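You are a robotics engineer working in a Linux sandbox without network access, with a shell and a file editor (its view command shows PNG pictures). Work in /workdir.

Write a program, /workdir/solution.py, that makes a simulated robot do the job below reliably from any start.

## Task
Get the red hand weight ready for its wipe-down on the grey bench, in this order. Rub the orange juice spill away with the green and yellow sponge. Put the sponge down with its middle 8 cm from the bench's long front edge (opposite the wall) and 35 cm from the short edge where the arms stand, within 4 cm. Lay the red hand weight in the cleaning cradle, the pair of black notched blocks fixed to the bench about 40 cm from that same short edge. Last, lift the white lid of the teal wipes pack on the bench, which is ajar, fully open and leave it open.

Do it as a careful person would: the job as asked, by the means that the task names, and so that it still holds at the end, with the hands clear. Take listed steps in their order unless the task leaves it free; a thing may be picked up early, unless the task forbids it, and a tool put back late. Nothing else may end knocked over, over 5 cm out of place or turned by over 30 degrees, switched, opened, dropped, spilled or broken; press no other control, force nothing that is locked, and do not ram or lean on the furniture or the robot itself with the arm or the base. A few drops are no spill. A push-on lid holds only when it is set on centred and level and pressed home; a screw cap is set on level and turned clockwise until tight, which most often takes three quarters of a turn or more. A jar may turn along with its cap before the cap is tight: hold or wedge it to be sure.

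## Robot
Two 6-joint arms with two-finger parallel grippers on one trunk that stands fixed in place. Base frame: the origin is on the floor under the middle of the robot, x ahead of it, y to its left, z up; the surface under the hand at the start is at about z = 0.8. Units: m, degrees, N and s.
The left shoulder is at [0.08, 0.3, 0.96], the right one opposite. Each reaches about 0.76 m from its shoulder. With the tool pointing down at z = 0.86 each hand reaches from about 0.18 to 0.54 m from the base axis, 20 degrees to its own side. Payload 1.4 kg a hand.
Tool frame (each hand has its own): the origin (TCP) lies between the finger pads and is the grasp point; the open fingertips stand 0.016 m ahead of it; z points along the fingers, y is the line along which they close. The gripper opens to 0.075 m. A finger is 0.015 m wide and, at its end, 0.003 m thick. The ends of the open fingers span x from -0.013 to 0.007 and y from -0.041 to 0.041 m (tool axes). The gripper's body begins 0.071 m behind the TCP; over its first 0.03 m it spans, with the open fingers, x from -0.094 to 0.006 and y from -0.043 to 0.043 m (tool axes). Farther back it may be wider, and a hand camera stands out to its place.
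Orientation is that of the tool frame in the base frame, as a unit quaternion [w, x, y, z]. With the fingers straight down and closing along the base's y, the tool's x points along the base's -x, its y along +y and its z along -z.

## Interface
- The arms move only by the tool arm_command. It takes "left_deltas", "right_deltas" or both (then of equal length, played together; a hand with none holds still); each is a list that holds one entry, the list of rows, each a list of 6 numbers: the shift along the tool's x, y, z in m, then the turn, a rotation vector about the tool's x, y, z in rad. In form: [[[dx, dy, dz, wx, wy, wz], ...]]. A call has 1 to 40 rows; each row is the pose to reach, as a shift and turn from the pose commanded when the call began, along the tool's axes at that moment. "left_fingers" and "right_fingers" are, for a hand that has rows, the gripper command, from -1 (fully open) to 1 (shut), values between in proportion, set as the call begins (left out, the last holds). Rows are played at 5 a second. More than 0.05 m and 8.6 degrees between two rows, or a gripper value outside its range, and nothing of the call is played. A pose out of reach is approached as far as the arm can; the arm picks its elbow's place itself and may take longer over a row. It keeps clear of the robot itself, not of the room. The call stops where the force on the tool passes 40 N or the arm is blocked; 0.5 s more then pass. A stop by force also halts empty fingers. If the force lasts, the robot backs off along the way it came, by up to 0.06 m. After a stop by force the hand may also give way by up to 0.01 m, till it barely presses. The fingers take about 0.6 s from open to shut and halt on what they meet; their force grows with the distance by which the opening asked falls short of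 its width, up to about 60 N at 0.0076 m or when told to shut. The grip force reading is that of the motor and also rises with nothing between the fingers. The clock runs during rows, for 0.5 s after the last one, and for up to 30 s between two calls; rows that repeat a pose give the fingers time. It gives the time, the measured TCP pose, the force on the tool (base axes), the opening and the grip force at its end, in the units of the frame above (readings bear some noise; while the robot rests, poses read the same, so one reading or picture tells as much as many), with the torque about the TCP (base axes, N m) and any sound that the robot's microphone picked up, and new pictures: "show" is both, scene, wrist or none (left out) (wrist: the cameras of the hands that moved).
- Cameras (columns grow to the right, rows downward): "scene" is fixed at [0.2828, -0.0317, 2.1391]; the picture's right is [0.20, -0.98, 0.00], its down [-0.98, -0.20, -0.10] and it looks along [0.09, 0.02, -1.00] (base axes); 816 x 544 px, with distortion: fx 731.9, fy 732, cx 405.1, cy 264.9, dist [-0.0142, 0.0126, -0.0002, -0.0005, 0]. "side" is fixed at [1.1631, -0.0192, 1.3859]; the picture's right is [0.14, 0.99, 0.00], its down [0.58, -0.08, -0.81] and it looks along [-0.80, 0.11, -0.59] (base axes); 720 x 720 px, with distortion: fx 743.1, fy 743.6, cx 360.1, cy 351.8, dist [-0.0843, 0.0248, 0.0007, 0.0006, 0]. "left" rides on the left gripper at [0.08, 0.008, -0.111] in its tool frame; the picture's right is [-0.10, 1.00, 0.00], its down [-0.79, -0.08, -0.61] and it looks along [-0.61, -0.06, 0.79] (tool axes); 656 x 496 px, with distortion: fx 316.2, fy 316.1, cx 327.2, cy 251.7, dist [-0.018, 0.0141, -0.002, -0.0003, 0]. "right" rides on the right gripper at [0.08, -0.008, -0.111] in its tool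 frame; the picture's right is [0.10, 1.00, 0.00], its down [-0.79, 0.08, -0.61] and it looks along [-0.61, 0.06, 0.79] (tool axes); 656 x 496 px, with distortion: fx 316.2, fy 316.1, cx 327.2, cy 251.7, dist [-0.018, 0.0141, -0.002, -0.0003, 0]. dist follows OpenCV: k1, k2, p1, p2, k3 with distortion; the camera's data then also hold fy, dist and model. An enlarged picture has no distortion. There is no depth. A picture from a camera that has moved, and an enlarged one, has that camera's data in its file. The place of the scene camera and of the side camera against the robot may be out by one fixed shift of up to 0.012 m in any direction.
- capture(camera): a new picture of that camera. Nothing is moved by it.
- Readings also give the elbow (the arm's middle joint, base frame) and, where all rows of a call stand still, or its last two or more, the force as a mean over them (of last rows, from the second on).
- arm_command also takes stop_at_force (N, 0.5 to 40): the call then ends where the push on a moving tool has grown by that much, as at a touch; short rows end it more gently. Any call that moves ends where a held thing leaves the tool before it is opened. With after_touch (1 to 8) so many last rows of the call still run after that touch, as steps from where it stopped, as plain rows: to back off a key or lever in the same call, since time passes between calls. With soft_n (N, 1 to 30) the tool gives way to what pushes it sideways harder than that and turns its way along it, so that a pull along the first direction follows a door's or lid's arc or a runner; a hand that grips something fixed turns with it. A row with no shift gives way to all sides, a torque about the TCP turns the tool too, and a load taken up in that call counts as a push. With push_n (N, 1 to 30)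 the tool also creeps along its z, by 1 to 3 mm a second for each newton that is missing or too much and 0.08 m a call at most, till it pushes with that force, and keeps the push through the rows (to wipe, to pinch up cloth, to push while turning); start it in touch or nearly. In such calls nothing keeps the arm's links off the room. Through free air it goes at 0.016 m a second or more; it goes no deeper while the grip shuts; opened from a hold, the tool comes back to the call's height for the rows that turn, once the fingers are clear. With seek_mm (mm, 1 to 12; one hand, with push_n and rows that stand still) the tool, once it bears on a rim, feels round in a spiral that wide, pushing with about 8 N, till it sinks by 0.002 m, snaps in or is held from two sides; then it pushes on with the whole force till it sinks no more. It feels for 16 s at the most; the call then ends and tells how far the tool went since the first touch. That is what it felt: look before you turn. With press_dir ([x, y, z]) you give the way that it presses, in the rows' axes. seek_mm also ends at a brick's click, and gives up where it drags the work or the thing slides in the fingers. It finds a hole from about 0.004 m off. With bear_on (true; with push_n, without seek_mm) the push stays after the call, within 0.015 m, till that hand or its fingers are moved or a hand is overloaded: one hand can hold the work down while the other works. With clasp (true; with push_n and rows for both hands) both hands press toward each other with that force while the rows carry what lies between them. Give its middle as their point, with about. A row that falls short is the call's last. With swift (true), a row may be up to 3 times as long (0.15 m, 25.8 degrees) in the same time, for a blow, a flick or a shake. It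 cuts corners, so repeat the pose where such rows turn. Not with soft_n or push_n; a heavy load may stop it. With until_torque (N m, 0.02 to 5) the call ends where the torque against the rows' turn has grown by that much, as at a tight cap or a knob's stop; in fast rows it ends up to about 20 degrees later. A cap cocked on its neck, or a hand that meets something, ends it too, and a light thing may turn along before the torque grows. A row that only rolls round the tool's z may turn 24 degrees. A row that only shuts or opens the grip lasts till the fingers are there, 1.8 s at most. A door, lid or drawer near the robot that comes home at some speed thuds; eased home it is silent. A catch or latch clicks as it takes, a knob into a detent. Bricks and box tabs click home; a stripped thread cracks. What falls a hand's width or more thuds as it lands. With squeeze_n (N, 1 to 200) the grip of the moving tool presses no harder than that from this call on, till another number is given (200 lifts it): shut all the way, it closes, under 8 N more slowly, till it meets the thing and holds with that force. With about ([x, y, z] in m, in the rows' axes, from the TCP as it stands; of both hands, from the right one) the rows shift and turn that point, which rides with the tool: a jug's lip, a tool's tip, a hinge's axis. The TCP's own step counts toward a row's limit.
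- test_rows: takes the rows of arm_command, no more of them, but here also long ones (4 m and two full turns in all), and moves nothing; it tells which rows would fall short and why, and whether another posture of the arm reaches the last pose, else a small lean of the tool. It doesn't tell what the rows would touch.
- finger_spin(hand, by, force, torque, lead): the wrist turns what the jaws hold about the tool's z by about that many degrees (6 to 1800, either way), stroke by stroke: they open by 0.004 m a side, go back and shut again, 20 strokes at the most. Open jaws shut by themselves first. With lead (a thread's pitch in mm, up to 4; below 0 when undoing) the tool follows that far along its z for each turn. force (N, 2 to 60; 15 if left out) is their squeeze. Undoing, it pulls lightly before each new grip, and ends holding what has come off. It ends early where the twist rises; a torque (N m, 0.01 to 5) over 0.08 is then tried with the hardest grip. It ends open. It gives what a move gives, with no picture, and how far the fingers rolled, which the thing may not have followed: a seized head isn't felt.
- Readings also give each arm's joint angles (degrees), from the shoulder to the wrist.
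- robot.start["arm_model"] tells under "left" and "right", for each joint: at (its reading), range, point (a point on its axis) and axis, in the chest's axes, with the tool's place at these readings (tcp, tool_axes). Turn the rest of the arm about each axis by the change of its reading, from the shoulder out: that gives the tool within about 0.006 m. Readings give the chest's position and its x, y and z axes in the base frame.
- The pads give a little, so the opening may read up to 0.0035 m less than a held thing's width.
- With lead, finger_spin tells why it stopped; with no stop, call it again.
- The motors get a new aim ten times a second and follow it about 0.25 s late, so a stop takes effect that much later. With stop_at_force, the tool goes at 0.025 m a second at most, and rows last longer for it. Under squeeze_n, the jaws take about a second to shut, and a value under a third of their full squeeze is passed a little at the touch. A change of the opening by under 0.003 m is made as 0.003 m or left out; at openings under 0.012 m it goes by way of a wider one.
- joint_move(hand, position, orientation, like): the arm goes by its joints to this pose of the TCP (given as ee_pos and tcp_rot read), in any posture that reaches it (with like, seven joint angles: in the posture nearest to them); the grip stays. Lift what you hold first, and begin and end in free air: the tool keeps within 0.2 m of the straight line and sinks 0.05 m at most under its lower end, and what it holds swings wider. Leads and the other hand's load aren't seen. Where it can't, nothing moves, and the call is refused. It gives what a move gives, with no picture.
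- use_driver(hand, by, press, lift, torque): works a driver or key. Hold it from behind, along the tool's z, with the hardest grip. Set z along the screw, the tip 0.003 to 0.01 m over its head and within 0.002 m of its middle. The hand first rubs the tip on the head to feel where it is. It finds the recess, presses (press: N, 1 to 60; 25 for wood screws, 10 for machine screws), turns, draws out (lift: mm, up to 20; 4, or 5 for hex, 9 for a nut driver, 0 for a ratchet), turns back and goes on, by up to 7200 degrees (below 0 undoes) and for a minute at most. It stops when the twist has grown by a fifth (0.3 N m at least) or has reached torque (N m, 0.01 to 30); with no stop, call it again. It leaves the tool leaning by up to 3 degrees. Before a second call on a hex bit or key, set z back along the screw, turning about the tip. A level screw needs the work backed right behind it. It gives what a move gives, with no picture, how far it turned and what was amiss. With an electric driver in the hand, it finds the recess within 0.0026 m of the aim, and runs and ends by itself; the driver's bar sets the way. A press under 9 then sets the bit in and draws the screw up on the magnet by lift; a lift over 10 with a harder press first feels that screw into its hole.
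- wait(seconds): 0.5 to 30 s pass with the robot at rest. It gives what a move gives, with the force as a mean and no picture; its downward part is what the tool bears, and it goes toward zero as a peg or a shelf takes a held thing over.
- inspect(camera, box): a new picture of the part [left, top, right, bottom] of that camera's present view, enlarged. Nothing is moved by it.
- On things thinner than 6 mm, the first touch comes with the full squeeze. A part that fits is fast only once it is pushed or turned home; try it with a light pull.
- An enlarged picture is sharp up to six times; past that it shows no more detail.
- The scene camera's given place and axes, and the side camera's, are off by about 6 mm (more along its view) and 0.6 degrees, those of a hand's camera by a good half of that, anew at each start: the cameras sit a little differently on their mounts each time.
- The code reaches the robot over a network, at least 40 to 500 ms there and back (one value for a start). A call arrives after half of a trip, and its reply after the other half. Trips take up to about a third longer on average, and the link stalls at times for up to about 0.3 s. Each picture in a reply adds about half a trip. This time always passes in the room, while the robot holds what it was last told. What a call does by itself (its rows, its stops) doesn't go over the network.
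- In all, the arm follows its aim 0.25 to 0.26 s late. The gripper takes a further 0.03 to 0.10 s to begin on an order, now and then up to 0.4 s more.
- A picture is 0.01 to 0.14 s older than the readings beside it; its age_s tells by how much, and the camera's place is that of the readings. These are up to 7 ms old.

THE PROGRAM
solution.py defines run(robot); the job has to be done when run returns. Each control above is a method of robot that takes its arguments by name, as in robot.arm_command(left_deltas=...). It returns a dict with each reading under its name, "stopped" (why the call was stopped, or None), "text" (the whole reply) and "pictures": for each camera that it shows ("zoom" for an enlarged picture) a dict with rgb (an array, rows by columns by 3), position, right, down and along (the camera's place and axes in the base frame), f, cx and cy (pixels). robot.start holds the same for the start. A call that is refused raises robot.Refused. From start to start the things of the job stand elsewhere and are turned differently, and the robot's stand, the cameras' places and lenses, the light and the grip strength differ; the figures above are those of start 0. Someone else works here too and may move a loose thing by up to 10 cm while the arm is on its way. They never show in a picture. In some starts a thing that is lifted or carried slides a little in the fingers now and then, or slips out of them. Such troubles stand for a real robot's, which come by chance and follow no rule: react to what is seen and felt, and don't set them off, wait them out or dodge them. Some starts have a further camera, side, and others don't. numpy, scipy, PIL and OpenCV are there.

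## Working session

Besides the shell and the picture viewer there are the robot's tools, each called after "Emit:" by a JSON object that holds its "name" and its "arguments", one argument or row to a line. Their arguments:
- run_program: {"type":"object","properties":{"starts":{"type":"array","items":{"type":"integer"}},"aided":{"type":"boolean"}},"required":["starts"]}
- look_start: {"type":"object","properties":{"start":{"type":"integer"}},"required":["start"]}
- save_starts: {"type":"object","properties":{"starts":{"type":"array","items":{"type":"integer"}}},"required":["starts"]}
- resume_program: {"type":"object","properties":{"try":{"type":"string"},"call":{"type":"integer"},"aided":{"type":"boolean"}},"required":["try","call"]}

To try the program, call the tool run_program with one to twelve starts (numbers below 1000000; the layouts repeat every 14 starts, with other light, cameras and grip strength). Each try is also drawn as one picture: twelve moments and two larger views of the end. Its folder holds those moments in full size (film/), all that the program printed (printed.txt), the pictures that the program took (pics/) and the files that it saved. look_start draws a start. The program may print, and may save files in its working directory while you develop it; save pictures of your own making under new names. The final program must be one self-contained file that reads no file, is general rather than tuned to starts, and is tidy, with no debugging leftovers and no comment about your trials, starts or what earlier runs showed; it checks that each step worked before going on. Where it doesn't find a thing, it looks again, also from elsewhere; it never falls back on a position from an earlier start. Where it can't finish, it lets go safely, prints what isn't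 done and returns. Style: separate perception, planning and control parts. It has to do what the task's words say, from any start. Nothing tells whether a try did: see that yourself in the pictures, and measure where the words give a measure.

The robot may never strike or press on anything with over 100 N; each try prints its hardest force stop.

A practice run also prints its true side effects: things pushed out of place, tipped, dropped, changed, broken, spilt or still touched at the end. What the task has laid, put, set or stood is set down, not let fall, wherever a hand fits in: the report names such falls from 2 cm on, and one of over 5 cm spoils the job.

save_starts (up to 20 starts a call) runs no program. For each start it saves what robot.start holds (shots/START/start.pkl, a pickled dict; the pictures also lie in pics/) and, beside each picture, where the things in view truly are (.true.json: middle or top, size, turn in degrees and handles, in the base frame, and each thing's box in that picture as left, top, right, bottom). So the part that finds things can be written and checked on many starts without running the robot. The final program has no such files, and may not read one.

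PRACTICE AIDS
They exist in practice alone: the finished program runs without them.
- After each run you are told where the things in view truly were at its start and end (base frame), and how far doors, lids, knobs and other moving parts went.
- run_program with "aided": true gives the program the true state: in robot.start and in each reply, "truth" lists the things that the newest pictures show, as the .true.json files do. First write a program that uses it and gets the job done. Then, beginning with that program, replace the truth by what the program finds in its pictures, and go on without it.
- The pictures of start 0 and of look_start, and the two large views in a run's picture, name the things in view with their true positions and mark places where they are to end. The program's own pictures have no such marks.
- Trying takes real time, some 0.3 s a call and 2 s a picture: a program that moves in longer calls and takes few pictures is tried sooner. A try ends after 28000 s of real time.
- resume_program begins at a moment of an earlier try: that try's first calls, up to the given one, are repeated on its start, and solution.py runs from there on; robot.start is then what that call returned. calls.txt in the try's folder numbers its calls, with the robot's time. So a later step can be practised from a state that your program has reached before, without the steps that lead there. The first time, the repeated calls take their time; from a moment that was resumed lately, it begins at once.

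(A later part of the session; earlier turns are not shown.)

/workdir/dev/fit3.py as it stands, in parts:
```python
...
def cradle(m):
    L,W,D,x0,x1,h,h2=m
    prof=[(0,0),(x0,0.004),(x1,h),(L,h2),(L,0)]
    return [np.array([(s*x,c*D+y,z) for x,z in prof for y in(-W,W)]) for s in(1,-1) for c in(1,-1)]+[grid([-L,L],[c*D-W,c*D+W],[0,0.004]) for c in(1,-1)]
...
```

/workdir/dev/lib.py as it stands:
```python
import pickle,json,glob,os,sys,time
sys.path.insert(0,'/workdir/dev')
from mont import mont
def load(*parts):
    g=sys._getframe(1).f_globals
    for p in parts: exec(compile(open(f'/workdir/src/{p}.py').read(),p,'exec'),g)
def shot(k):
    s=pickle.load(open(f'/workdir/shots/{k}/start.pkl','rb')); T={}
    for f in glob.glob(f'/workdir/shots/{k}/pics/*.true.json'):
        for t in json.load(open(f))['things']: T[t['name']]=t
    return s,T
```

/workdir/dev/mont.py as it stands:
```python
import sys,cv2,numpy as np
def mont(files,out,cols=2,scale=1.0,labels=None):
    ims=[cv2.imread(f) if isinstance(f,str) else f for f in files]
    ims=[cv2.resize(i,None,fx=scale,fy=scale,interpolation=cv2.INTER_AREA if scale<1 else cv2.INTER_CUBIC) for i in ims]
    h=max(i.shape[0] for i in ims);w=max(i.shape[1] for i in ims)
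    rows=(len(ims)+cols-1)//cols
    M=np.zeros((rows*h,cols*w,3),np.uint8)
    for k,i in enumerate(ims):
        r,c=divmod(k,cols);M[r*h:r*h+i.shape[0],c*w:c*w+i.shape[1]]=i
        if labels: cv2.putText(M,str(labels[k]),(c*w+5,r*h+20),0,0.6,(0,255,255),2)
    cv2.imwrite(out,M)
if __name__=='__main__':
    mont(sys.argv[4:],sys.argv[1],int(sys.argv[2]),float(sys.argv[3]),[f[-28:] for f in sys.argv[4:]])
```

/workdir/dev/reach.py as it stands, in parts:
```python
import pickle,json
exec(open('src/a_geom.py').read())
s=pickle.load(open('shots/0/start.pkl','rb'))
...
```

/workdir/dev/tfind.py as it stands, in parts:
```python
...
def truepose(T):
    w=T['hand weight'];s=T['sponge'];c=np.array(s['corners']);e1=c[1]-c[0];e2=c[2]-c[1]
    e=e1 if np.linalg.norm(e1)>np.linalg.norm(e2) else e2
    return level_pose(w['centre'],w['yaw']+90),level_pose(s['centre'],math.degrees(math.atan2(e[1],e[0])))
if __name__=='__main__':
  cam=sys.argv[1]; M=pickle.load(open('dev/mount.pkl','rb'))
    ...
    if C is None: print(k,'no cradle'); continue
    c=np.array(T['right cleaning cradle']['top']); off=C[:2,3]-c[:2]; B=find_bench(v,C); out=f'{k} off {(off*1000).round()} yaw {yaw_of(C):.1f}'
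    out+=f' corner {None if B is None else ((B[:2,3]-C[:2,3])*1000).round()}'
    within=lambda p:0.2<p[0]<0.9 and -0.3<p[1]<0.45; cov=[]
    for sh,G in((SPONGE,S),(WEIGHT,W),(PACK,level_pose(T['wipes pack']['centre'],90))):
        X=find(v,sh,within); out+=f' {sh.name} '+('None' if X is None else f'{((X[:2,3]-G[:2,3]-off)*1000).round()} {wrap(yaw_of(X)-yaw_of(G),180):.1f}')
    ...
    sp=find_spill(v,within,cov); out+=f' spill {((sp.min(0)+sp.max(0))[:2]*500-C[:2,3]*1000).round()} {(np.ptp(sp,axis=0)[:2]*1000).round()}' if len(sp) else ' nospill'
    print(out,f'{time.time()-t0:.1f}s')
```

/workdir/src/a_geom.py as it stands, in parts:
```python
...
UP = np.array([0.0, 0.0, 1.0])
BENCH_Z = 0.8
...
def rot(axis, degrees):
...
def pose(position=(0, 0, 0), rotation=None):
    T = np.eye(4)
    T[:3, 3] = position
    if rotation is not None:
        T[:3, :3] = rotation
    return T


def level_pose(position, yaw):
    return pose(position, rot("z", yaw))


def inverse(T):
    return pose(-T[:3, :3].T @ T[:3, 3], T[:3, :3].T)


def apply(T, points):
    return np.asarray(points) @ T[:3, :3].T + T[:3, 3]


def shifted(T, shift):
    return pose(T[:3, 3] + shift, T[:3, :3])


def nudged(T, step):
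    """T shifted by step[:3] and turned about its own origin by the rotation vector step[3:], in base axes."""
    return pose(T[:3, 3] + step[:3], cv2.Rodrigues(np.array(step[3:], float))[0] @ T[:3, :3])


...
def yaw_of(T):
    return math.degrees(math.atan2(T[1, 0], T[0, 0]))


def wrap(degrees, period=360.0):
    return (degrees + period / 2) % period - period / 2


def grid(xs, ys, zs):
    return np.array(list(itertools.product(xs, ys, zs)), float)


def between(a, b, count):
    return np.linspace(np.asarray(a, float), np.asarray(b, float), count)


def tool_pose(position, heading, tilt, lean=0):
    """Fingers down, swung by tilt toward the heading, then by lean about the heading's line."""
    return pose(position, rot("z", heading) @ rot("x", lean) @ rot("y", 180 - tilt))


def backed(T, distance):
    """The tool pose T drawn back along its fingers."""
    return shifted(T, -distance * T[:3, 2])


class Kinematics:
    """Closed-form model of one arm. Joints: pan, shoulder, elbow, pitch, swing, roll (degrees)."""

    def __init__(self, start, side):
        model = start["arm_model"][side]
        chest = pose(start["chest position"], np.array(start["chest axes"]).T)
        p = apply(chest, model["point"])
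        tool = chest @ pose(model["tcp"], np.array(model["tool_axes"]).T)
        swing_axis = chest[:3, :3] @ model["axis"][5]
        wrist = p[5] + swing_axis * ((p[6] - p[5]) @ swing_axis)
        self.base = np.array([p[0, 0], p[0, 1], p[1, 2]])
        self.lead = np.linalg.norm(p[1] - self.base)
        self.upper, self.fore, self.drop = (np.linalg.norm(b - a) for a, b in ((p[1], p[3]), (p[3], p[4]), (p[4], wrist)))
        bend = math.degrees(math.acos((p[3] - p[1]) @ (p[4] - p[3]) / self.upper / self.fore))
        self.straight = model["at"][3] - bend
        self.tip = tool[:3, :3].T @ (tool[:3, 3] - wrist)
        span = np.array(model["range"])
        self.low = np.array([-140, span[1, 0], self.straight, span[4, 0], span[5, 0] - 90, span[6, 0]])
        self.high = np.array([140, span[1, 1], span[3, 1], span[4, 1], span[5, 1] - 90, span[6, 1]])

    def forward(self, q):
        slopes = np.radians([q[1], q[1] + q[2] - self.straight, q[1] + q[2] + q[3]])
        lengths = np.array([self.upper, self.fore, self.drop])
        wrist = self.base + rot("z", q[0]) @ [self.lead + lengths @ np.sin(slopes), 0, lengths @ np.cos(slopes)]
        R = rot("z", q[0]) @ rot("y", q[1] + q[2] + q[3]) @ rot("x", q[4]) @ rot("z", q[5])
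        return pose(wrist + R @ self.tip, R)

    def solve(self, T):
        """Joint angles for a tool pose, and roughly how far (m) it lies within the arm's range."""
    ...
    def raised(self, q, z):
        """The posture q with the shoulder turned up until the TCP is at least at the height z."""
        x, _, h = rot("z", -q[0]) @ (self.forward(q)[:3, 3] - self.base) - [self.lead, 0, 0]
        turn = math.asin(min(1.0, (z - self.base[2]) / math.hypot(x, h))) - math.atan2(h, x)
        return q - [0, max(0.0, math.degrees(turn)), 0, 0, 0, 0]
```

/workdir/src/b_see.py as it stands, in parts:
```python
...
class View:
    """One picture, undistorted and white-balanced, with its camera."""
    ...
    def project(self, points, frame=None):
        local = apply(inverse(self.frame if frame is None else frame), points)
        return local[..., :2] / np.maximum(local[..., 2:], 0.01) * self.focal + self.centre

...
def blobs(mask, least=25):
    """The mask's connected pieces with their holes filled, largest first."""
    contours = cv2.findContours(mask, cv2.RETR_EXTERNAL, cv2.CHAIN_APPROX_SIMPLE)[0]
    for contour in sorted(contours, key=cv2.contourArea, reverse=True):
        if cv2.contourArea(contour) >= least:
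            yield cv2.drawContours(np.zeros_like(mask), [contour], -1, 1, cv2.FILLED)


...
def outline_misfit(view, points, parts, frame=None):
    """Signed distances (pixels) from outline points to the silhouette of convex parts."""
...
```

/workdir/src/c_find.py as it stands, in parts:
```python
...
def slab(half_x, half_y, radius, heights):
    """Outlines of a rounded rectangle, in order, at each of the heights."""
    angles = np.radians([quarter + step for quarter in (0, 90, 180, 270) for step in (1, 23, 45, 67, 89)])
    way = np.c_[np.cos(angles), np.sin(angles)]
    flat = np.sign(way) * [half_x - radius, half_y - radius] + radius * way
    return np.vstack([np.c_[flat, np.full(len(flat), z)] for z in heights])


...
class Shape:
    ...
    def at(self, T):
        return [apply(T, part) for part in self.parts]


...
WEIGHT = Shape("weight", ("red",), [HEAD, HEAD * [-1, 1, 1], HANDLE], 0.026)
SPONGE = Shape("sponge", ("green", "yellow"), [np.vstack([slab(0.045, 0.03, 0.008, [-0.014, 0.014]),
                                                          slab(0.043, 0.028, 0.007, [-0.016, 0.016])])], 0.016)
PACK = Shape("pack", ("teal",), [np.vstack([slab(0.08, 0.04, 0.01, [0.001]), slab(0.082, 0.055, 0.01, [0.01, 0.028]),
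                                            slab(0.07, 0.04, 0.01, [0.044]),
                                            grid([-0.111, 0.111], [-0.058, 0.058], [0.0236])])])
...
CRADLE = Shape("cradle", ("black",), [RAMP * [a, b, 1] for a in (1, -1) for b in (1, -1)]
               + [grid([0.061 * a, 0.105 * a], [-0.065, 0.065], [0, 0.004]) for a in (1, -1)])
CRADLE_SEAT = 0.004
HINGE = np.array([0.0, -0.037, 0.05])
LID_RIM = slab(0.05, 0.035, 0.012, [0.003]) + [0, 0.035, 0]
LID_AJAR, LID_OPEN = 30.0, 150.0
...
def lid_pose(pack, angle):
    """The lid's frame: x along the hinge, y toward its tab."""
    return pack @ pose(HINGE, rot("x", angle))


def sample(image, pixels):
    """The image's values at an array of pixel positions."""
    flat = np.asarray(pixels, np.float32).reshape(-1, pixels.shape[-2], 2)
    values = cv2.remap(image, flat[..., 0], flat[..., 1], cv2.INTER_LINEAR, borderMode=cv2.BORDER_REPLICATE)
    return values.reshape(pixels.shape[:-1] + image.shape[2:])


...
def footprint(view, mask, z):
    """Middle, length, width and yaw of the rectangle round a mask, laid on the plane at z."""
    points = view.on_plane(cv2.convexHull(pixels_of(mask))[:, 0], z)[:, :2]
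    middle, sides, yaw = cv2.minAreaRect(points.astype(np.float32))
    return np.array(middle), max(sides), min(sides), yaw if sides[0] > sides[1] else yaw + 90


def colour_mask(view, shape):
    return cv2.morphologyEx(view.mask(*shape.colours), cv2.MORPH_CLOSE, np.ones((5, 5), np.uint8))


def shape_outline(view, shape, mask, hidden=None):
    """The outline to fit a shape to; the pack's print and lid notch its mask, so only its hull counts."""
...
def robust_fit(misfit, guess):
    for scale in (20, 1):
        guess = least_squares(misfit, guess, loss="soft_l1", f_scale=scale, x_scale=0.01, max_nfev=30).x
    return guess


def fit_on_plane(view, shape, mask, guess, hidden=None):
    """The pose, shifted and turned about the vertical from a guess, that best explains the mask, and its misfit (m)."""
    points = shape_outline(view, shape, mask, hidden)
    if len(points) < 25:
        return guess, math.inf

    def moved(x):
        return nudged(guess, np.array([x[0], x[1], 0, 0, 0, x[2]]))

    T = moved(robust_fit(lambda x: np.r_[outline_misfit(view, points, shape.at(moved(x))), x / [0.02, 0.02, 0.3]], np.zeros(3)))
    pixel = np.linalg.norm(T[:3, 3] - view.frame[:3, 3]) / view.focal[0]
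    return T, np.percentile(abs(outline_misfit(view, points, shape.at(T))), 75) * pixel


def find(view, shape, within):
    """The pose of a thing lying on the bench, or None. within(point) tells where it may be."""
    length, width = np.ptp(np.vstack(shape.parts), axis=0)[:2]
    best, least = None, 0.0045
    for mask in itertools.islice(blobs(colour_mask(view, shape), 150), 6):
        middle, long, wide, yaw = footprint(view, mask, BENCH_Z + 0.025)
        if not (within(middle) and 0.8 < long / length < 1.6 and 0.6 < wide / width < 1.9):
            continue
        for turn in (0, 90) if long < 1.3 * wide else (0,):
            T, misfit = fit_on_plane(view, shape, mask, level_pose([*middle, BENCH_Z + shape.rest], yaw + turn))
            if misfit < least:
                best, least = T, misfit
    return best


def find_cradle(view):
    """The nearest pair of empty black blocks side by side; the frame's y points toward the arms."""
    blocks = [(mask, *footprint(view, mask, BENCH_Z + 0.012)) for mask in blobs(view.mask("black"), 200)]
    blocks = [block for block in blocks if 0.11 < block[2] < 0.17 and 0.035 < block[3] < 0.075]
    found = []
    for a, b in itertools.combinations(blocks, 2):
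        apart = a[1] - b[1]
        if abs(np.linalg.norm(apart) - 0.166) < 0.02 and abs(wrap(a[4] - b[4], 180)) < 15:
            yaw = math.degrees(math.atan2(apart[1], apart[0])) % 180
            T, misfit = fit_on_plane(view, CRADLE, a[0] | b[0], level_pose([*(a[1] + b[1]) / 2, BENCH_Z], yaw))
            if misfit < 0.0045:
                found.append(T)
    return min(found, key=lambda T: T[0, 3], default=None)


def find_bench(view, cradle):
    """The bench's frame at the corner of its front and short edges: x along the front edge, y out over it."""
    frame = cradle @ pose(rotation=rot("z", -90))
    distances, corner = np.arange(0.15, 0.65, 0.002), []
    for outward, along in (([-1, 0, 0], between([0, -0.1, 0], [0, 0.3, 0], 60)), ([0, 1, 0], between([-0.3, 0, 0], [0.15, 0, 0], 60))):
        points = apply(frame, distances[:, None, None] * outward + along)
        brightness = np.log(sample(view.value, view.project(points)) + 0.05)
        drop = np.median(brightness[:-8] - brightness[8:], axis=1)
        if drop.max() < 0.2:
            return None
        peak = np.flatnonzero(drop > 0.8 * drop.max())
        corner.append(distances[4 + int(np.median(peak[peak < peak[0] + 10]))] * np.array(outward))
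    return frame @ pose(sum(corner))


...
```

View /workdir/dev/m1.png

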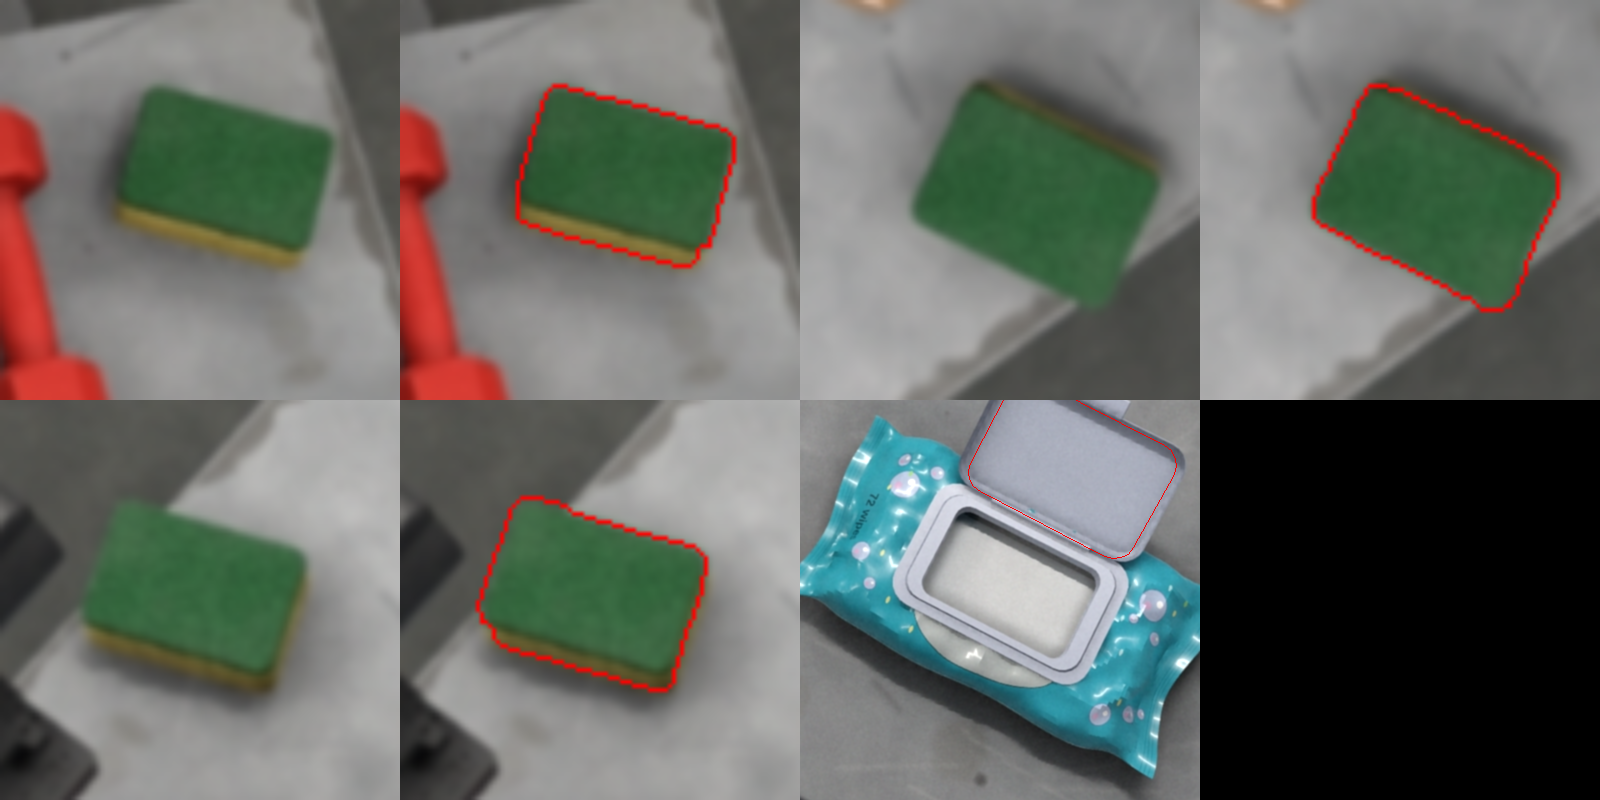

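```bash
cd /workdir; python3 - <<'EOF'
s=open('src/c_find.py').read()
a=s.index('def fit_on_plane'); b=s.index('def find_cradle')
s=s[:a]+'''def fit_on_plane(view, shape, mask, guess, hidden=None):
    """The pose, shifted and turned about the vertical from a guess, that best explains the mask, and its misfit (m)."""
    points = shape_outline(view, shape, mask, hidden)
    if len(points) < 25:
        return guess, math.inf
    pixel = np.linalg.norm(guess[:3, 3] - view.frame[:3, 3]) / view.focal[0]

    def moved(x):
        return nudged(guess, np.array([x[0], x[1], 0, 0, 0, x[2]]))

    def misfit(x):
        blur = x[3] / pixel
        return np.r_[outline_misfit(view, points, shape.at(moved(x))) - blur, x[:3] / [0.02, 0.02, 0.3], 4 * blur]

    x = robust_fit(misfit, np.zeros(4))
    return moved(x), np.percentile(abs(misfit(x)[:-4]), 75) * pixel


def find(view, shape, within):
    """The pose of a thing lying on the bench, or None. within(point) tells where it may be."""
    length, width = np.ptp(np.vstack(shape.parts), axis=0)[:2]
    pieces = [(mask, footprint(view, mask, BENCH_Z + 0.025)[0]) for mask in blobs(colour_mask(view, shape), 100)]
    pieces = [piece for piece in pieces if within(piece[1])][:4]
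    groups = [sum(mask for mask, b in pieces if np.linalg.norm(a - b) < 0.85 * length) for _, a in pieces[:1]]
    best, least = None, 0.0045
    for mask in [mask for mask, _ in pieces] + groups:
        middle, long, wide, yaw = footprint(view, mask, BENCH_Z + 0.025)
        if not (0.8 < long / length < 1.6 and 0.6 < wide / width < 1.9):
            continue
        for turn in (0, 90) if long < 1.3 * wide else (0,):
            T, misfit = fit_on_plane(view, shape, mask, level_pose([*middle, BENCH_Z + shape.rest], yaw + turn))
            if misfit < least:
                best, least = T, misfit
    return best


'''+s[b:]
a=s.index('    distances, corner ='); b=s.index('    return frame @ pose(sum(corner))')
s=s[:a]+'''    distances, corner = np.arange(0.15, 0.65, 0.003), []
    for outward, ends in (([-1, 0, 0], ([0, -0.2, 0], [0, 0.35, 0])), ([0, 1, 0], ([-0.3, 0, 0], [0.15, 0, 0]))):
        points = apply(frame, distances[:, None, None] * outward + between(*ends, 80))
        brightness = np.percentile(sample(view.value, view.project(points)), 85, axis=1)
        edges = [k for k in range(10, len(distances) - 6) if brightness[k:k + 6].max() < 0.77 * np.median(brightness[k - 10:k])]
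        if not edges:
            return None
        corner.append(distances[edges[0]] * np.array(outward))
'''+s[b:]
s=s.replace("LID_RIM = slab(0.05, 0.035, 0.012, [0.003]) + [0, 0.035, 0]","LID_RIM = slab(0.054, 0.0365, 0.014, [0.003]) + [0, 0.0365, 0]")
open('src/c_find.py','w').write(s)
s=open('src/a_geom.py').read()
s=s.replace('''    """Closed-form model of one arm. Joints: pan, shoulder, elbow, pitch, swing, roll (degrees)."""
''','''    """Closed-form model of one arm. Joints: pan, shoulder, elbow, pitch, swing, roll (degrees).

    error is the step from the tool's pose as read to its pose among the things as the cameras place them."""
''')
s=s.replace('''span[5, 1] - 90, span[6, 1]])
''','''span[5, 1] - 90, span[6, 1]])
        self.error = np.zeros(6)
''')
s+='''
    def reach(self, T):
        return self.solve(nudged(T, -self.error))

    def place(self, q):
        return nudged(self.forward(q), self.error)
'''
open('src/a_geom.py','w').write(s)
EOF
python3 dev/tfind.py scene | cut -c1-125; python3 dev/tfind.py side | cut -c1-52 | paste - - -
cat > src/d_plan.py <<'EOF'


# ---------------------------------------------------------------- planning

SPONGE_GOAL = np.array([0.35, -0.08, SPONGE.rest])
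SEAT = pose([0, 0, CRADLE_SEAT + WEIGHT.rest])
OPEN, AROUND_HANDLE, OFF_HANDLE, ON_SPONGE, SHUT = 0.075, 0.06, 0.044, 0.038, 0.0
HOVER = 0.045
LEAST_EASE, GOOD_EASE = 0.25, 0.6


@dataclass
class Scene:
    """Where things are. things maps each loose shape that lies on the bench to its pose."""
    bench: np.ndarray
    cradle: np.ndarray
    things: dict
    spill: np.ndarray
    lid: float = LID_AJAR

    def on_bench(self, point, margin=0.0):
        x, y, _ = apply(inverse(self.bench), [point[0], point[1], BENCH_Z])
        return margin < x < 0.7 and -0.62 < y < -margin

    def sponge_goal(self):
        return apply(self.bench, SPONGE_GOAL)

    def with_thing(self, shape, T):
        return replace(self, things={**self.things, shape: T})


@dataclass
class Plan:
    """Tool poses and how easy they are: 1 is well within reach and clear of everything, 0 is just impossible."""
    ease: float = -math.inf
    poses: tuple = ()
    hold: np.ndarray = None
    tilt: float = 0.0
    lean: float = 0.0


def easiest(plans):
    return max(plans, key=lambda plan: plan.ease, default=Plan())


def hand_points(width):
    """Points over the hand's surface, in the tool frame."""
    fingers = np.vstack([between((x0, width / 2 + y0, 0.016), (x1, width / 2 + y1, -0.06), 7)
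                         for x0, x1 in ((0.007, 0.007), (-0.005, -0.08)) for y0, y1 in ((0, 0), (0.003, 0.033))])
    body = grid(np.linspace(-0.094, 0.006, 4), np.linspace(-1, 1, 4) * max(0.045, width / 2 + 0.033), [-0.065, -0.1])
    wrist = grid([-0.09, 0], [-0.045, 0.045], [-0.15, -0.2])
    camera = np.vstack([grid([0.064, 0.096], [-0.02, 0.02], [-0.127, -0.095]), between((0.06, 0, -0.12), (0.02, 0, -0.14), 2)])
    return np.vstack([fingers, fingers * [1, -1, 1], body, wrist, camera])


class Room:
    """The bench and what stands on it, as boxes. The parts of the bench beyond the job count as cluttered."""

    def __init__(self, scene, without=None):
        parts = [(scene.bench, grid([-1, 2], [-2, 1], [-1, -0.004])),
                 (scene.cradle, grid([-0.6, -0.21], [-0.6, 0.42], [0, 0.125])),
                 (scene.cradle, grid([-0.6, -0.125], [-0.6, 0], [0, 0.02])),
                 (scene.cradle, grid([-0.6, 0.14], [-0.6, -0.11], [0, 0.125]))]
        parts += [(scene.cradle, part) for part in CRADLE.parts]
        parts += [(T, part) for shape, T in scene.things.items() if shape is not without for part in shape.parts]
        if PACK in scene.things:
            parts.append((lid_pose(scene.things[PACK], scene.lid), grid([-0.055, 0.055], [0, 0.083], [-0.002, 0.008])))
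        self.frames = np.array([inverse(T @ pose((part.min(axis=0) + part.max(axis=0)) / 2)) for T, part in parts])
        self.halves = np.array([np.ptp(part, axis=0) / 2 for _, part in parts])

    def clearance(self, points):
        """Each point's distance from the nearest box, below zero inside it."""
        beyond = abs(points @ self.frames[:, :3, :3].transpose(0, 2, 1) + self.frames[:, None, :3, 3]) - self.halves[:, None]
        return (np.linalg.norm(np.maximum(beyond, 0), axis=2) + np.minimum(beyond.max(axis=2), 0)).min(axis=0)


def ease_of(arm, room, poses, points):
    """Points far from the TCP need more room, as the hand's angle is uncertain."""
    ease = 1.0
    for T in poses:
        ease = min(ease, arm.reach(T)[1] / 0.03)
        if ease < 0:
            return ease - 1
    needed = 0.008 + 0.1 * np.linalg.norm(points, axis=1)
    return min(ease, *((room.clearance(apply(T, points)) / needed).min() for T in poses))


def plan_route(arm, room, start, end, points):
    """Postures from start to end that pass over everything, no higher than is needed."""
    margin = min(0.035, *(room.clearance(apply(arm.place(q), points)).min() - 0.003 for q in (start, end)))
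    straight = list(between(start, end, 30))
    if margin > 0 and all(room.clearance(apply(arm.place(q), points)).min() > margin for q in straight):
        return straight
    for height in BENCH_Z + np.arange(0.07, 0.31, 0.015):
        over = [arm.raised(q, height) for q in straight]
        if all(room.clearance(apply(arm.place(q), points)).min() > 0.035 for q in over):
            break
    return [start] + over + [end]


def above(T, height):
    return shifted(T, height * UP)


def far_view(grasp):
    return above(shifted(grasp, 0.02 * grasp[:3, 0] - 0.075 * grasp[:3, 2]), 0.035)


def near_view(grasp):
    return backed(grasp, 0.06)


def taking(grasp):
    return grasp, near_view(grasp), far_view(grasp), above(grasp, HOVER)


def putting(place):
    return place, backed(place, 0.06), above(place, HOVER)


def detour(arm, posture, T):
    """A small cost for the turning of joints that it takes to get to T."""
    return abs(arm.reach(T)[0] - posture).max() / 1500


def bearing(arm, point):
    return math.degrees(math.atan2(point[1] - arm.base[1], point[0] - arm.base[0]))


# The sponge is taken across its width, the hand tilted as far as the spill's distance calls for.

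def sponge_grip(tilt, twist=0, lean=0):
    return tool_pose([-0.02 * tilt / 45, 0, 0.007], twist, tilt, lean)


def plan_wipe(arm, scene, hold):
    """Sideways strokes, to and fro in three lanes, that carry the sponge past the juice on all sides."""
    room, grip = Room(scene, SPONGE), inverse(hold)
    points = np.vstack([hand_points(ON_SPONGE), apply(hold, grid([-0.045, 0, 0.045], [-0.03, 0.03], [0.004]))])
    plans = []
    for turn, overlap in itertools.product(range(-60, 61, 12), (0.025, 0.015, 0.005)):
        frame = level_pose([0, 0, BENCH_Z + SPONGE.rest], bearing(arm, scene.spill.mean(axis=0)) + turn)
        spill = apply(inverse(frame), scene.spill)[:, :2]
        middle = (spill.min(axis=0) + spill.max(axis=0)) / 2
        u, v = np.maximum(np.ptp(spill, axis=0) / 2 - [0.045, 0.03] + [0.8 * overlap, 1.4 * overlap], [0.003, 0.025])
        strokes = [(0, 1), (0, -1), (0, 1), (1, 1), (1, -1), (1, 1), (-1, 1), (-1, -1), (-1, 1), (0, 1), (0, -1), (0, 0)]
        poses = [frame @ pose([middle[0] + a * u, middle[1] + b * v, 0]) @ grip for a, b in strokes]
        ease = ease_of(arm, room, [poses[k] for k in (3, 4, 6, 7)] + [above(poses[0], HOVER)], points)
        plans.append(Plan(ease - 15 * (0.025 - overlap) - abs(turn) / 1000, poses))
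    return easiest(plans)


def plan_sponge_put(arm, scene, hold, point):
    room, points = Room(scene, SPONGE), hand_points(OPEN)
    points = np.vstack([points, apply(hold, grid([-0.045, 0.045], [-0.03, 0.03], [0.004]))])
    places = [(turn, level_pose(point, bearing(arm, point) + turn) @ inverse(hold)) for turn in range(-60, 61, 12)]
    return easiest(Plan(ease_of(arm, room, putting(T), points) - abs(turn) / 600, [T]) for turn, T in places)


def sponge_tilts(arm, scene):
    """For each tilt of the hand, how easy the rest of the sponge's work is with it."""
    eases = {}
    for tilt in range(10, 46, 5):
        hold = inverse(sponge_grip(tilt))
        eases[tilt] = plan_sponge_put(arm, scene, hold, scene.sponge_goal()).ease
        if len(scene.spill):
            eases[tilt] = min(eases[tilt], plan_wipe(arm, scene, hold).ease)
    return eases


def plan_sponge_grasp(arm, scene, posture, tilts=None):
    room, points, plans = Room(scene, SPONGE), hand_points(OPEN), []
    for (tilt, later), flip in itertools.product((tilts or sponge_tilts(arm, scene)).items(), (0, 180)):
        for twist, lean in itertools.product((0, -7, 7), (0, -5, 5, -10, 10)) if later > 0 else ():
            T = above(scene.things[SPONGE], abs(lean) * 0.0004) @ level_pose([0, 0, 0], flip) @ sponge_grip(tilt, twist, lean)
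            ease = min(later, ease_of(arm, room, taking(T), points))
            cost = abs(twist) / 50 + abs(lean) / 80 + tilt / 500 + detour(arm, posture, T)
            plans.append(Plan(ease - cost, [T], inverse(sponge_grip(tilt))))
    return easiest(plans)


def plan_sponge_turn(arm, scene, posture):
    """A push with shut fingers on one end of the sponge's near side that swings it round to where it can be taken."""
    sponge, room, tilts, plans = scene.things[SPONGE], Room(scene, SPONGE), sponge_tilts(arm, scene), []
    outward = bearing(arm, sponge[:3, 3])
    frame = level_pose(sponge[:3, 3], outward + wrap(yaw_of(sponge) + 90 - outward, 180))
    for end, angle in itertools.product((1, -1), (35, 50, 65)):
        pivot = frame @ pose([0, -0.024 * end, 0])
        after = pivot @ level_pose([0, 0, 0], -0.8 * end * angle) @ inverse(pivot) @ sponge
        if not scene.on_bench(after[:3, 3], 0.025) or room.clearance(apply(after, grid([-0.045, 0.045], [-0.03, 0.03], [0]))).min() < 0:
            continue
        later = plan_sponge_grasp(arm, scene.with_thing(SPONGE, after), posture, tilts).ease
        for tilt in (15, 25, 35, 45):
            touch = np.array([-0.034 - 0.016 * math.sin(math.radians(tilt)), 0.057 * end, 0.008])
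            poses = [pivot @ tool_pose(touch - [0.012, 0, 0], 0, tilt)]
            poses += [pivot @ tool_pose(rot("z", -end * a) @ touch, -end * a / 2, tilt) for a in np.linspace(0, angle, 8)]
            ease = ease_of(arm, room, poses[::4] + list(taking(poses[0])), hand_points(SHUT))
            plans.append(Plan(min(ease, later) - angle / 500, poses))
    return easiest(plans)


# The weight is taken by its handle: the hand's tilt along it stays, its lean round it is free.

def weight_grip(T, flip, tilt, lean):
    return backed(level_pose(T[:3, 3], yaw_of(T) + flip) @ tool_pose([0, 0, 0], 0, tilt, lean), 0.002)


def weight_puts(arm, scene, target, tilt, leans):
    room, points = Room(scene, WEIGHT), hand_points(OFF_HANDLE)
    places = [(lean, weight_grip(target, flip, tilt, lean)) for flip in (0, 180) for lean in leans]
    return [Plan(ease_of(arm, room, putting(T), points), [T], tilt=tilt, lean=lean) for lean, T in places]


def cradle_puts(arm, scene):
    """For each tilt of the hand, the ways to lay the weight in the cradle."""
    return {tilt: weight_puts(arm, scene, scene.cradle @ SEAT, tilt, range(-55, 56, 5)) for tilt in range(-10, 36, 5)}


def flattest(puts, lean):
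    """The easiest of these ways for a weight taken with that lean, preferring one that lays it on a flat of its heads."""
    return easiest(replace(put, ease=put.ease - abs(wrap(put.lean - lean, 60)) / 200) for put in puts if put.ease > 0)


def weight_grasps(arm, scene, tilts, leans):
    room, points, T = Room(scene, WEIGHT), hand_points(AROUND_HANDLE), scene.things[WEIGHT]
    for flip, tilt, lean in itertools.product((0, 180), tilts, leans):
        grasp = weight_grip(T, flip, tilt, lean)
        ease = ease_of(arm, room, taking(grasp), points)
        if ease > 0:
            yield Plan(ease - abs(lean) / 300, [grasp], inverse(grasp) @ T, tilt, lean)


def plan_weight_grasp(arm, scene, posture, puts=None):
    """A grasp with which this arm can go on to the cradle."""
    puts = puts or cradle_puts(arm, scene)
    tilts = [tilt for tilt in puts if easiest(puts[tilt]).ease > 0]
    return easiest(replace(grasp, ease=min(grasp.ease, flattest(puts[grasp.tilt], grasp.lean).ease) - detour(arm, posture, grasp.poses[0]))
                   for grasp in weight_grasps(arm, scene, tilts, range(-24, 25, 6)))


def plan_weight_move(arm, scene, posture, target):
    """A grasp with which this arm can lay the weight at the target; the poses are the grasp and the place."""
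    plans = []
    for grasp in weight_grasps(arm, scene, range(-10, 36, 9), (-12, 0, 12)):
        put = easiest(weight_puts(arm, scene, target, grasp.tilt, [grasp.lean]))
        cost = detour(arm, posture, grasp.poses[0]) + detour(arm, arm.reach(grasp.poses[0])[0], put.poses[0])
        plans.append(replace(grasp, ease=min(grasp.ease, put.ease) - cost, poses=grasp.poses + put.poses))
    return easiest(plans)


def free_spots(scene, toward):
    """Poses for the weight on bare bench, off the juice and the sponge's goal, pointing roughly at an arm, nearest first."""
    room, body = Room(scene, WEIGHT), grid(np.linspace(-0.083, 0.083, 6), [-0.03, 0.03], [0.02])
    keep_off = np.vstack([scene.spill, scene.sponge_goal()])[:, None, :2]
    middles = apply(scene.bench, grid(np.arange(0.07, 0.36, 0.025), np.arange(-0.5, -0.06, 0.025), [WEIGHT.rest]))
    for middle in sorted(middles, key=lambda point: np.linalg.norm(point - toward.base)):
        for turn in (0, -25, 25):
            T = level_pose(middle, bearing(toward, middle) + turn)
            points = apply(T, body)
            if (all(scene.on_bench(point, 0.025) for point in points) and room.clearance(points - 0.015 * UP).min() > 0.03
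                    and np.linalg.norm(points[:, :2] - keep_off, axis=2).min() > 0.06):
                yield T


def plan_staging(giver, taker, scene, posture, rate):
    """Where the giver is to lay the weight so that the scene it leaves rates best; None if there is no such place."""
    best, most = None, LEAST_EASE
    for target in itertools.islice(free_spots(scene, taker), 40):
        ease = rate(scene.with_thing(WEIGHT, target))
        if ease > most:
            ease = min(ease, plan_weight_move(giver, scene, posture, target).ease)
        if ease > most:
            best, most = target, ease
        if most > 0.75:
            break
    return best


# The lid is swung over by the tips of the shut fingers, slipped in under it.

def plan_lid(arm, scene):
    """Poses: a view of the pack, the way in under the lid, and the arc to a little past its stop."""
    pack, plans = scene.things[PACK], []
    room = Room(scene, PACK)
    for turn, tilt in itertools.product((0, -15, 15), (58, 50, 42)):
        heading = yaw_of(pack) - 90 + turn
        arc = [backed(tool_pose(apply(lid_pose(pack, angle), [0, 0.058, 0]), heading, np.interp(angle, [18, 150], [tilt, 35])), 0.016)
               for angle in np.linspace(18, LID_OPEN + 14, 20)]
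        entry = shifted(arc[0], 0.035 * pack[:3, 1])
        poses = [above(shifted(arc[0], 0.075 * pack[:3, 1]), 0.03), entry] + arc
        ease = ease_of(arm, room, poses[:2] + arc[::6] + [above(arc[-1], HOVER)], hand_points(SHUT))
        plans.append(Plan(ease - abs(turn) / 100 - (58 - tilt) / 80, poses))
    return easiest(plans)
EOF
cat > dev/tplan.py <<'EOF'
from lib import *
load('a_geom','b_see','c_find','d_plan')
from tfind import truepose
def truescene(k):
    s,T=shot(k); W,S=truepose(T); c=np.array(T['right cleaning cradle']['top'])*[1,1,0]+[0,0,.8]
    sp=c+[-.08,.2,0]+np.array([(.038*math.cos(a),.044*math.sin(a),0) for a in np.arange(0,6.28,.3)])
    return s,Scene(pose(c+[-.4,.4,0]),level_pose(c,90),{WEIGHT:W,SPONGE:S,PACK:level_pose([*T['wipes pack']['centre'][:2],.8],90)},sp)
def desc(arm,p):
    if not len(p.poses): return 'none'
    T=p.poses[0]; return f'{p.ease:.2f} q{arm.reach(T)[0].round().astype(int)} tilt {math.degrees(math.acos(-T[2,2])):.0f}'
if __name__=='__main__':
  for k in range(14):
    s,sc=truescene(k); L,R=Kinematics(s,'left'),Kinematics(s,'right'); t0=time.time()
    ql=L.solve(tool_pose([.3,.5,1],40,20))[0]; qr=R.solve(tool_pose([.3,-.3,1.02],0,20))[0]
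    print(k,'tilts',{a:round(float(b),2) for a,b in sponge_tilts(L,sc).items() if b>0})
    p=plan_sponge_grasp(L,sc,ql); o='   sponge '+desc(L,p)
    if p.ease<GOOD_EASE: o+=' TURN '+desc(L,plan_sponge_turn(L,sc,ql))
    print(o,f'{time.time()-t0:.1f}s'); t0=time.time()
    sc=replace(sc.with_thing(SPONGE,level_pose(sc.sponge_goal(),-5)),spill=np.zeros((0,3))); puts=cradle_puts(R,sc)
    p=plan_weight_grasp(R,sc,qr,puts); o='   weight '+desc(R,p)
    if p.ease>0: q=flattest(puts[p.tilt],p.lean); o+=f' t{p.tilt} l{p.lean} put l{q.lean} '+desc(R,q)
    if p.ease<GOOD_EASE:
        t=plan_staging(L,R,sc,ql,lambda x:plan_weight_grasp(R,x,qr,puts).ease)
        o+=' STAGE '+('None' if t is None else f'{t[:2,3].round(2)} {yaw_of(t):.0f} {plan_weight_move(L,sc,ql,t).ease:.2f} {plan_weight_grasp(R,sc.with_thing(WEIGHT,t),qr,puts).ease:.2f}')
    print(o,'lid',round(plan_lid(R,sc.with_thing(WEIGHT,sc.cradle@SEAT)).ease,2),f'{time.time()-t0:.1f}s')
EOF
python3 dev/tplan.py
```

```text
0 off [-10.  12.] yaw 89.9 corner [-401.  403.] sponge [2. 3.] 0.4 weight [-0.  1.] -0.3 pack [-0. -2.] 0.2 lid 30.0 spill [-
1 off [5. 7.] yaw 90.3 corner [-404.  397.] sponge [-2.  3.] -0.7 weight [-2. -0.] 0.9 pack [-1. -2.] 0.6 lid 30.0 spill [-81
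2 off [-17.   2.] yaw 90.1 corner [-310.  401.] sponge [1. 4.] 0.1 weight [-1.  2.] -0.1 pack [-2. -2.] 0.4 lid 30.0 spill [-
3 off [-13.  -0.] yaw 89.4 corner [-395.  403.] sponge [6. 2.] -0.6 weight [4. 4.] -0.3 pack [2. 1.] -0.4 lid 32.0 spill [-76
4 off [16.  6.] yaw 90.6 corner [-404.  506.] sponge [-2.  1.] 0.8 weight [-4. -1.] 0.3 pack [-0. -2.] 0.9 lid 28.0 spill [-8
5 off [-1. -0.] yaw 89.8 corner [-401.  403.] sponge [2. 7.] -1.6 weight [-0.  5.] -0.3 pack [-1.  0.] -0.4 lid 18.0 spill [-
6 off [  1. -21.] yaw 90.1 corner [-403.  410.] sponge [1. 4.] 0.1 weight [-0.  4.] -0.0 pack [-1.  1.] -0.1 lid 26.0 spill [
7 off [ 5. -2.] yaw 90.0 corner [-327.  402.] sponge [1. 4.] -0.1 weight [-0.  5.] 0.3 pack [ 0. -0.] -0.0 lid 18.0 spill [-7
8 off [ -5. -10.] yaw 90.7 corner [-251.  399.] sponge [-3.  2.] 0.4 weight [-3.  0.] 0.3 pack [ 1. -2.] -0.1 lid 24.0 spill 
9 off [-4.  7.] yaw 90.1 corner [-325.  407.] sponge [-8.  6.] -0.3 weight [-6.  4.] -0.1 pack [-5.  0.] 0.1 lid 36.0 spill [
10 off [5. 4.] yaw 90.0 corner [-396.  399.] sponge [ 2. -1.] 0.1 weight None pack [ 3. -1.] -0.3 lid 24.0 spill [-78. 202.] 
11 off [-3.  0.] yaw 90.2 corner [-400.  401.] sponge [1. 0.] -0.4 weight [-0.  1.] 0.4 pack [ 2. -1.] -0.6 lid 24.0 spill [-
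12 off [ 29. -14.] yaw 89.7 corner [-406.  410.] sponge [-5.  9.] 0.9 weight [-5.  6.] 0.1 pack [-5.  1.] -0.6 lid 12.0 spill
13 off [ 1. -2.] yaw 90.1 corner [-307.  399.] sponge [2. 1.] 0.4 weight [1. 1.] 0.4 pack [ 1. -1.] 0.1 lid 20.0 spill [-78. 
14 off [-3.  1.] yaw 90.1 corner [-400.  392.] sponge [1. 1.] 0.4 weight [ 0. -1.] -0.2 pack [ 1. -2.] 0.4 lid 30.0 spill [-7
15 off [ -1. -11.] yaw 90.0 corner [-399.  423.] sponge [1. 2.] -0.2 weight [-0.  1.] 0.4 pack [ 1. -0.] 0.2 lid 24.0 spill [
16 off [10. 19.] yaw 90.1 corner [-301.  404.] sponge [-0.  5.] -0.2 weight [-3.  2.] 0.0 pack [-2. -2.] 0.1 lid 18.0 spill [
17 off [ 0. -1.] yaw 90.0 corner [-399.  399.] sponge [2. 2.] -0.7 weight [2. 2.] 0.2 pack [ 2. -1.] -0.3 lid 20.0 spill [-78
18 off [-2.  1.] yaw 90.2 corner [-403.  401.] sponge [-0.  5.] 0.1 weight [-2.  2.] -0.1 pack [-1. -2.] 0.2 lid 30.0 spill [
19 off [-7. 17.] yaw 89.9 corner [-401.  403.] sponge [2. 5.] -1.0 weight [0. 3.] 0.1 pack [ 0. -0.] 0.1 lid 30.0 spill [-78.
0 off [-2. -5.] yaw 90.2 corner [-502.  397.] sponge	1 off [ 5. -8.] yaw 90.1 corner [-405.  399.] sponge	2 off [ 4. -1.] yaw 89.7 corner [-382.  398.] sponge
3 off [-2.  2.] yaw 89.9 corner [-383.  415.] sponge	4 off [-6.  8.] yaw 90.5 corner [-519.  401.] sponge	5 off [-9. -4.] yaw 90.3 corner [-395.  400.] sponge
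6 off [-1.  0.] yaw 89.7 corner [-349.  401.] sponge	7 off [11. -2.] yaw 90.2 corner [-355.  500.] sponge	8 off [-6.  6.] yaw 90.1 corner [-412.  401.] sponge
9 off [-1. -5.] yaw 90.4 corner [-405.  429.] sponge	10 off [ 8. -8.] yaw 89.9 corner [-353.  421.] spong	11 off [-0. -7.] yaw 90.1 corner [-346.  423.] spong
12 off [1. 7.] yaw 89.9 corner [-398.  403.] sponge 	13 off [7. 5.] yaw 89.8 corner [-337.  400.] sponge 	14 off [-19.   1.] yaw 90.5 corner [-351.  399.] spo
15 no cradle	16 off [-5.  0.] yaw 90.0 corner [-384.  402.] spong	17 off [ 6. -7.] yaw 89.9 corner [-323.  507.] spong
18 off [ 2. -0.] yaw 89.9 corner [-374.  400.] spong	19 off [-14.   5.] yaw 90.3 corner [-404.  403.] spo	
0 tilts {25: 0.54, 30: 0.69, 35: 0.28, 40: 0.17, 45: 0.16}
   sponge 0.38 q[ -7  50  67  52 -24 -78] tilt 25 TURN 0.50 q[ 5 37 92 27  9 20] tilt 25 1.5s
   weight 0.32 q[54 57 60 31 24 62] tilt 39 t35 l18 put l-35 0.60 q[ 19  65  51  21 -23 -73] tilt 48 STAGE [0.4  0.17] 29 0.93 0.52 lid -0.15 1.5s
1 tilts {25: 0.54, 30: 0.78, 35: 0.8, 40: 0.83, 45: 0.87}
   sponge 0.74 q[  7  33 108   2  27  31] tilt 45 0.6s
   weight 0.52 q[ 54  50  73  22 -14   1] tilt 37 t35 l12 put l-35 0.57 q[ 19  65  51  21 -23 -73] tilt 48 STAGE [0.4  0.17] 29 0.93 0.52 lid -0.15 1.7s
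2 tilts {35: 0.16, 40: 0.53, 45: 0.24}
   sponge 0.34 q[ 1 59 57 40 33 57] tilt 40 TURN -0.35 q[-11  44  83  25 -21 -34] tilt 35 0.7s
   weight 0.31 q[ 51  61  50  46   3 -44] tilt 23 t15 l-18 put l55 0.36 q[ 20  68  54   8  31 103] tilt 56 STAGE [0.45 0.12] 22 0.88 0.43 lid -0.15 1.4s
3 tilts {25: 0.11, 30: 0.74, 35: 0.76, 40: 0.74, 45: 0.81}
   sponge 0.68 q[-7 41 96 -2  2  2] tilt 45 0.5s
   weight 0.53 q[ 49  46  80  21 -17  -4] tilt 37 t35 l12 put l-35 0.57 q[ 14  61  59  19 -26 -77] tilt 48 STAGE [0.4  0.12] 26 0.87 0.53 lid -0.15 2.1s
4 tilts {25: 0.11, 30: 0.32, 35: 0.59, 40: 0.62, 45: 0.52}
   sponge 0.22 q[-10  63  47  43 -13 -24] tilt 30 TURN 0.20 q[ 5 62 51 56 44 74] tilt 45 1.2s
   weight 0.52 q[52 54 65 24  3 24] tilt 37 t35 l12 put l-35 0.57 q[ 14  61  59  19 -26 -77] tilt 48 STAGE [0.4  0.12] 26 0.96 0.53 lid -0.15 2.0s
5 tilts {35: 0.23, 40: 0.06, 45: 0.31}
   sponge 0.17 q[10 59 56 53 44 73] tilt 45 TURN 0.12 q[ -8  48  73  37 -13 -29] tilt 25 0.8s
   weight 0.07 q[59 64 48 37 29 77] tilt 42 t35 l24 put l-50 0.37 q[ 18  71  48   5 -20 -78] tilt 58 STAGE [0.45 0.17] 25 0.93 0.38 lid -0.15 1.2s
6 tilts {35: 0.02, 40: 0.52, 45: 0.79}
   sponge -2.07 q[ 4 81 14 69 43 80] tilt 46 TURN 0.23 q[-12  46  86   4 -12 -12] tilt 45 0.6s
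   weight 0.40 q[ 53  58  56  48   0 -74] tilt 19 t5 l-18 put l50 0.46 q[ 17  68  52  13  18 101] tilt 50 STAGE [0.45 0.12] 22 0.91 0.43 lid -0.15 1.4s
7 tilts {25: 0.11, 30: 0.74, 35: 0.76, 40: 0.83, 45: 0.87}
   sponge 0.47 q[-29  39  88  48 -30 -91] tilt 30 TURN 0.65 q[-26  29 104  32   1   3] tilt 15 1.5s
   weight 0.48 q[ 51  59  52  50 -25 -39] tilt 31 t30 l6 put l-35 0.53 q[ 15  61  57  21 -21 -77] tilt 45 STAGE [0.4  0.12] 26 0.88 0.53 lid -0.15 2.1s
8 tilts {40: 0.34, 45: 0.84}
   sponge 0.16 q[-18  37 100   4  -7  -8] tilt 40 TURN -1.19 q[-3 58 55 70 35 95] tilt 35 0.7s
   weight 0.48 q[ 56  55  59  53   2 -58] tilt 13 t5 l-12 put l45 0.53 q[11 67 50 19 13 98] tilt 45 STAGE [0.45 0.04] 16 0.90 0.44 lid -0.15 2.2s
9 tilts {30: 0.24, 35: 0.37, 40: 0.12, 45: 0.0}
   sponge 0.12 q[-32  27 108  47 -30 -94] tilt 30 TURN 0.18 q[-16  14 125  26   3  13] tilt 15 1.3s
   weight 0.56 q[40 51 67 47 -3 41] tilt 16 t10 l12 put l-35 0.60 q[ 16  62  54  28   0 -77] tilt 36 STAGE [0.4  0.04] 20 0.93 0.56 lid -0.15 2.6s
10 tilts {}
   sponge none TURN -inf q[ -1  78  14  73  -3 -10] tilt 15 0.5s
   weight none STAGE [0.45 0.17] 25 0.87 0.38 lid -0.15 1.4s
11 tilts {35: 0.5, 40: 0.26, 45: 0.3}
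   sponge 0.17 q[-24  34 102  11 -10 -15] tilt 35 TURN -0.66 q[-16  45  77  55  15  79] tilt 15 0.7s
   weight none STAGE [0.45 0.17] 25 0.87 0.38 lid -0.15 1.5s
12 tilts {40: 0.12, 45: 0.62}
   sponge 0.48 q[  8  22 122  26  44  75] tilt 45 TURN 0.42 q[-18  20 118  30  -9 -36] tilt 15 0.8s
   weight 0.44 q[49 39 93 13 12 37] tilt 37 t35 l12 put l-45 0.47 q[ 13  70  48  13 -25 -80] tilt 55 STAGE [0.45 0.12] 22 0.95 0.43 lid -0.15 1.8s
13 tilts {30: 0.24, 35: 0.57, 40: 0.77, 45: 0.86}
   sponge 0.73 q[-4 58 60 39 39 55] tilt 45 0.5s
   weight 0.52 q[ 50  48  76  27 -24 -57] tilt 37 t35 l-12 put l-30 0.56 q[  8  63  52  31 -31 -82] tilt 45 STAGE [0.4  0.04] 20 0.89 0.56 lid -0.15 2.6s
```

```bash
cd /workdir; cat > dev/t2.py <<'EOF'
from tfind import *
np.set_printoptions(linewidth=220,suppress=True)
ims=[]
for k in (2,4,6,8,15,12,9,13):
    s,T=shot(k); v=View(s['pictures']['scene']); C=find_cradle(v); frame=C@pose(rotation=rot('z',-90))
    X,Y=np.meshgrid(np.arange(0.2,-0.55,-0.002),np.arange(0.55,-0.25,-0.002),indexing='ij')
    ims.append(np.clip(sample(v.rgb,v.project(apply(frame,np.stack([X,Y,0*X],-1))))[...,::-1]*170,0,255).astype('u1'))
    d=np.arange(0.34,0.48,0.006); pts=apply(frame,d[:,None,None]*[0,1,0]+between([-.3,0,0],[.15,0,0],60))
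    print(k,(np.percentile(sample(v.value,v.project(pts)),60,axis=1)*100).round().astype(int))
mont(ims,'dev/m1.png',4,1)
EOF
python3 dev/t2.py
```

```text
2 [106 105 105 105 106 108 109 109 101  88  88  55  52  52  52  53  53  53  55  54  54  53  54  54]
4 [ 96  95  91  96  99 103 107 109 108  86  94  54  54  56  65  65  65  65  65  65  65  67  59  59]
6 [101 101 101 101 101 102 103 104 103  87  86  54  49  48  48  48  49  49  50  52  52  52  53  54]
8 [108 109 109 108 109 109 110 111 104  87  83  54  55  55  54  54  54  54  54  54  55  54  54  53]
15 [106 105 104 103 105 107 108 108  98  81  88  37  41  41  39  39  41  44  48  49  49  48  48  49]
12 [118 118 118 118 117 117 118 119 119 116  98  91  59  59  59  60  60  60  60  60  60  60  59  58]
9 [114 115 114 114 114 115 116 116 117 108  92  84  58  57  57  57  57  57  57  57  57  57  56  57]
13 [114 113 113 114 115 116 116 115 109  93  80  57  57  58  58  59  59  59  59  58  58  59  60  59]
```

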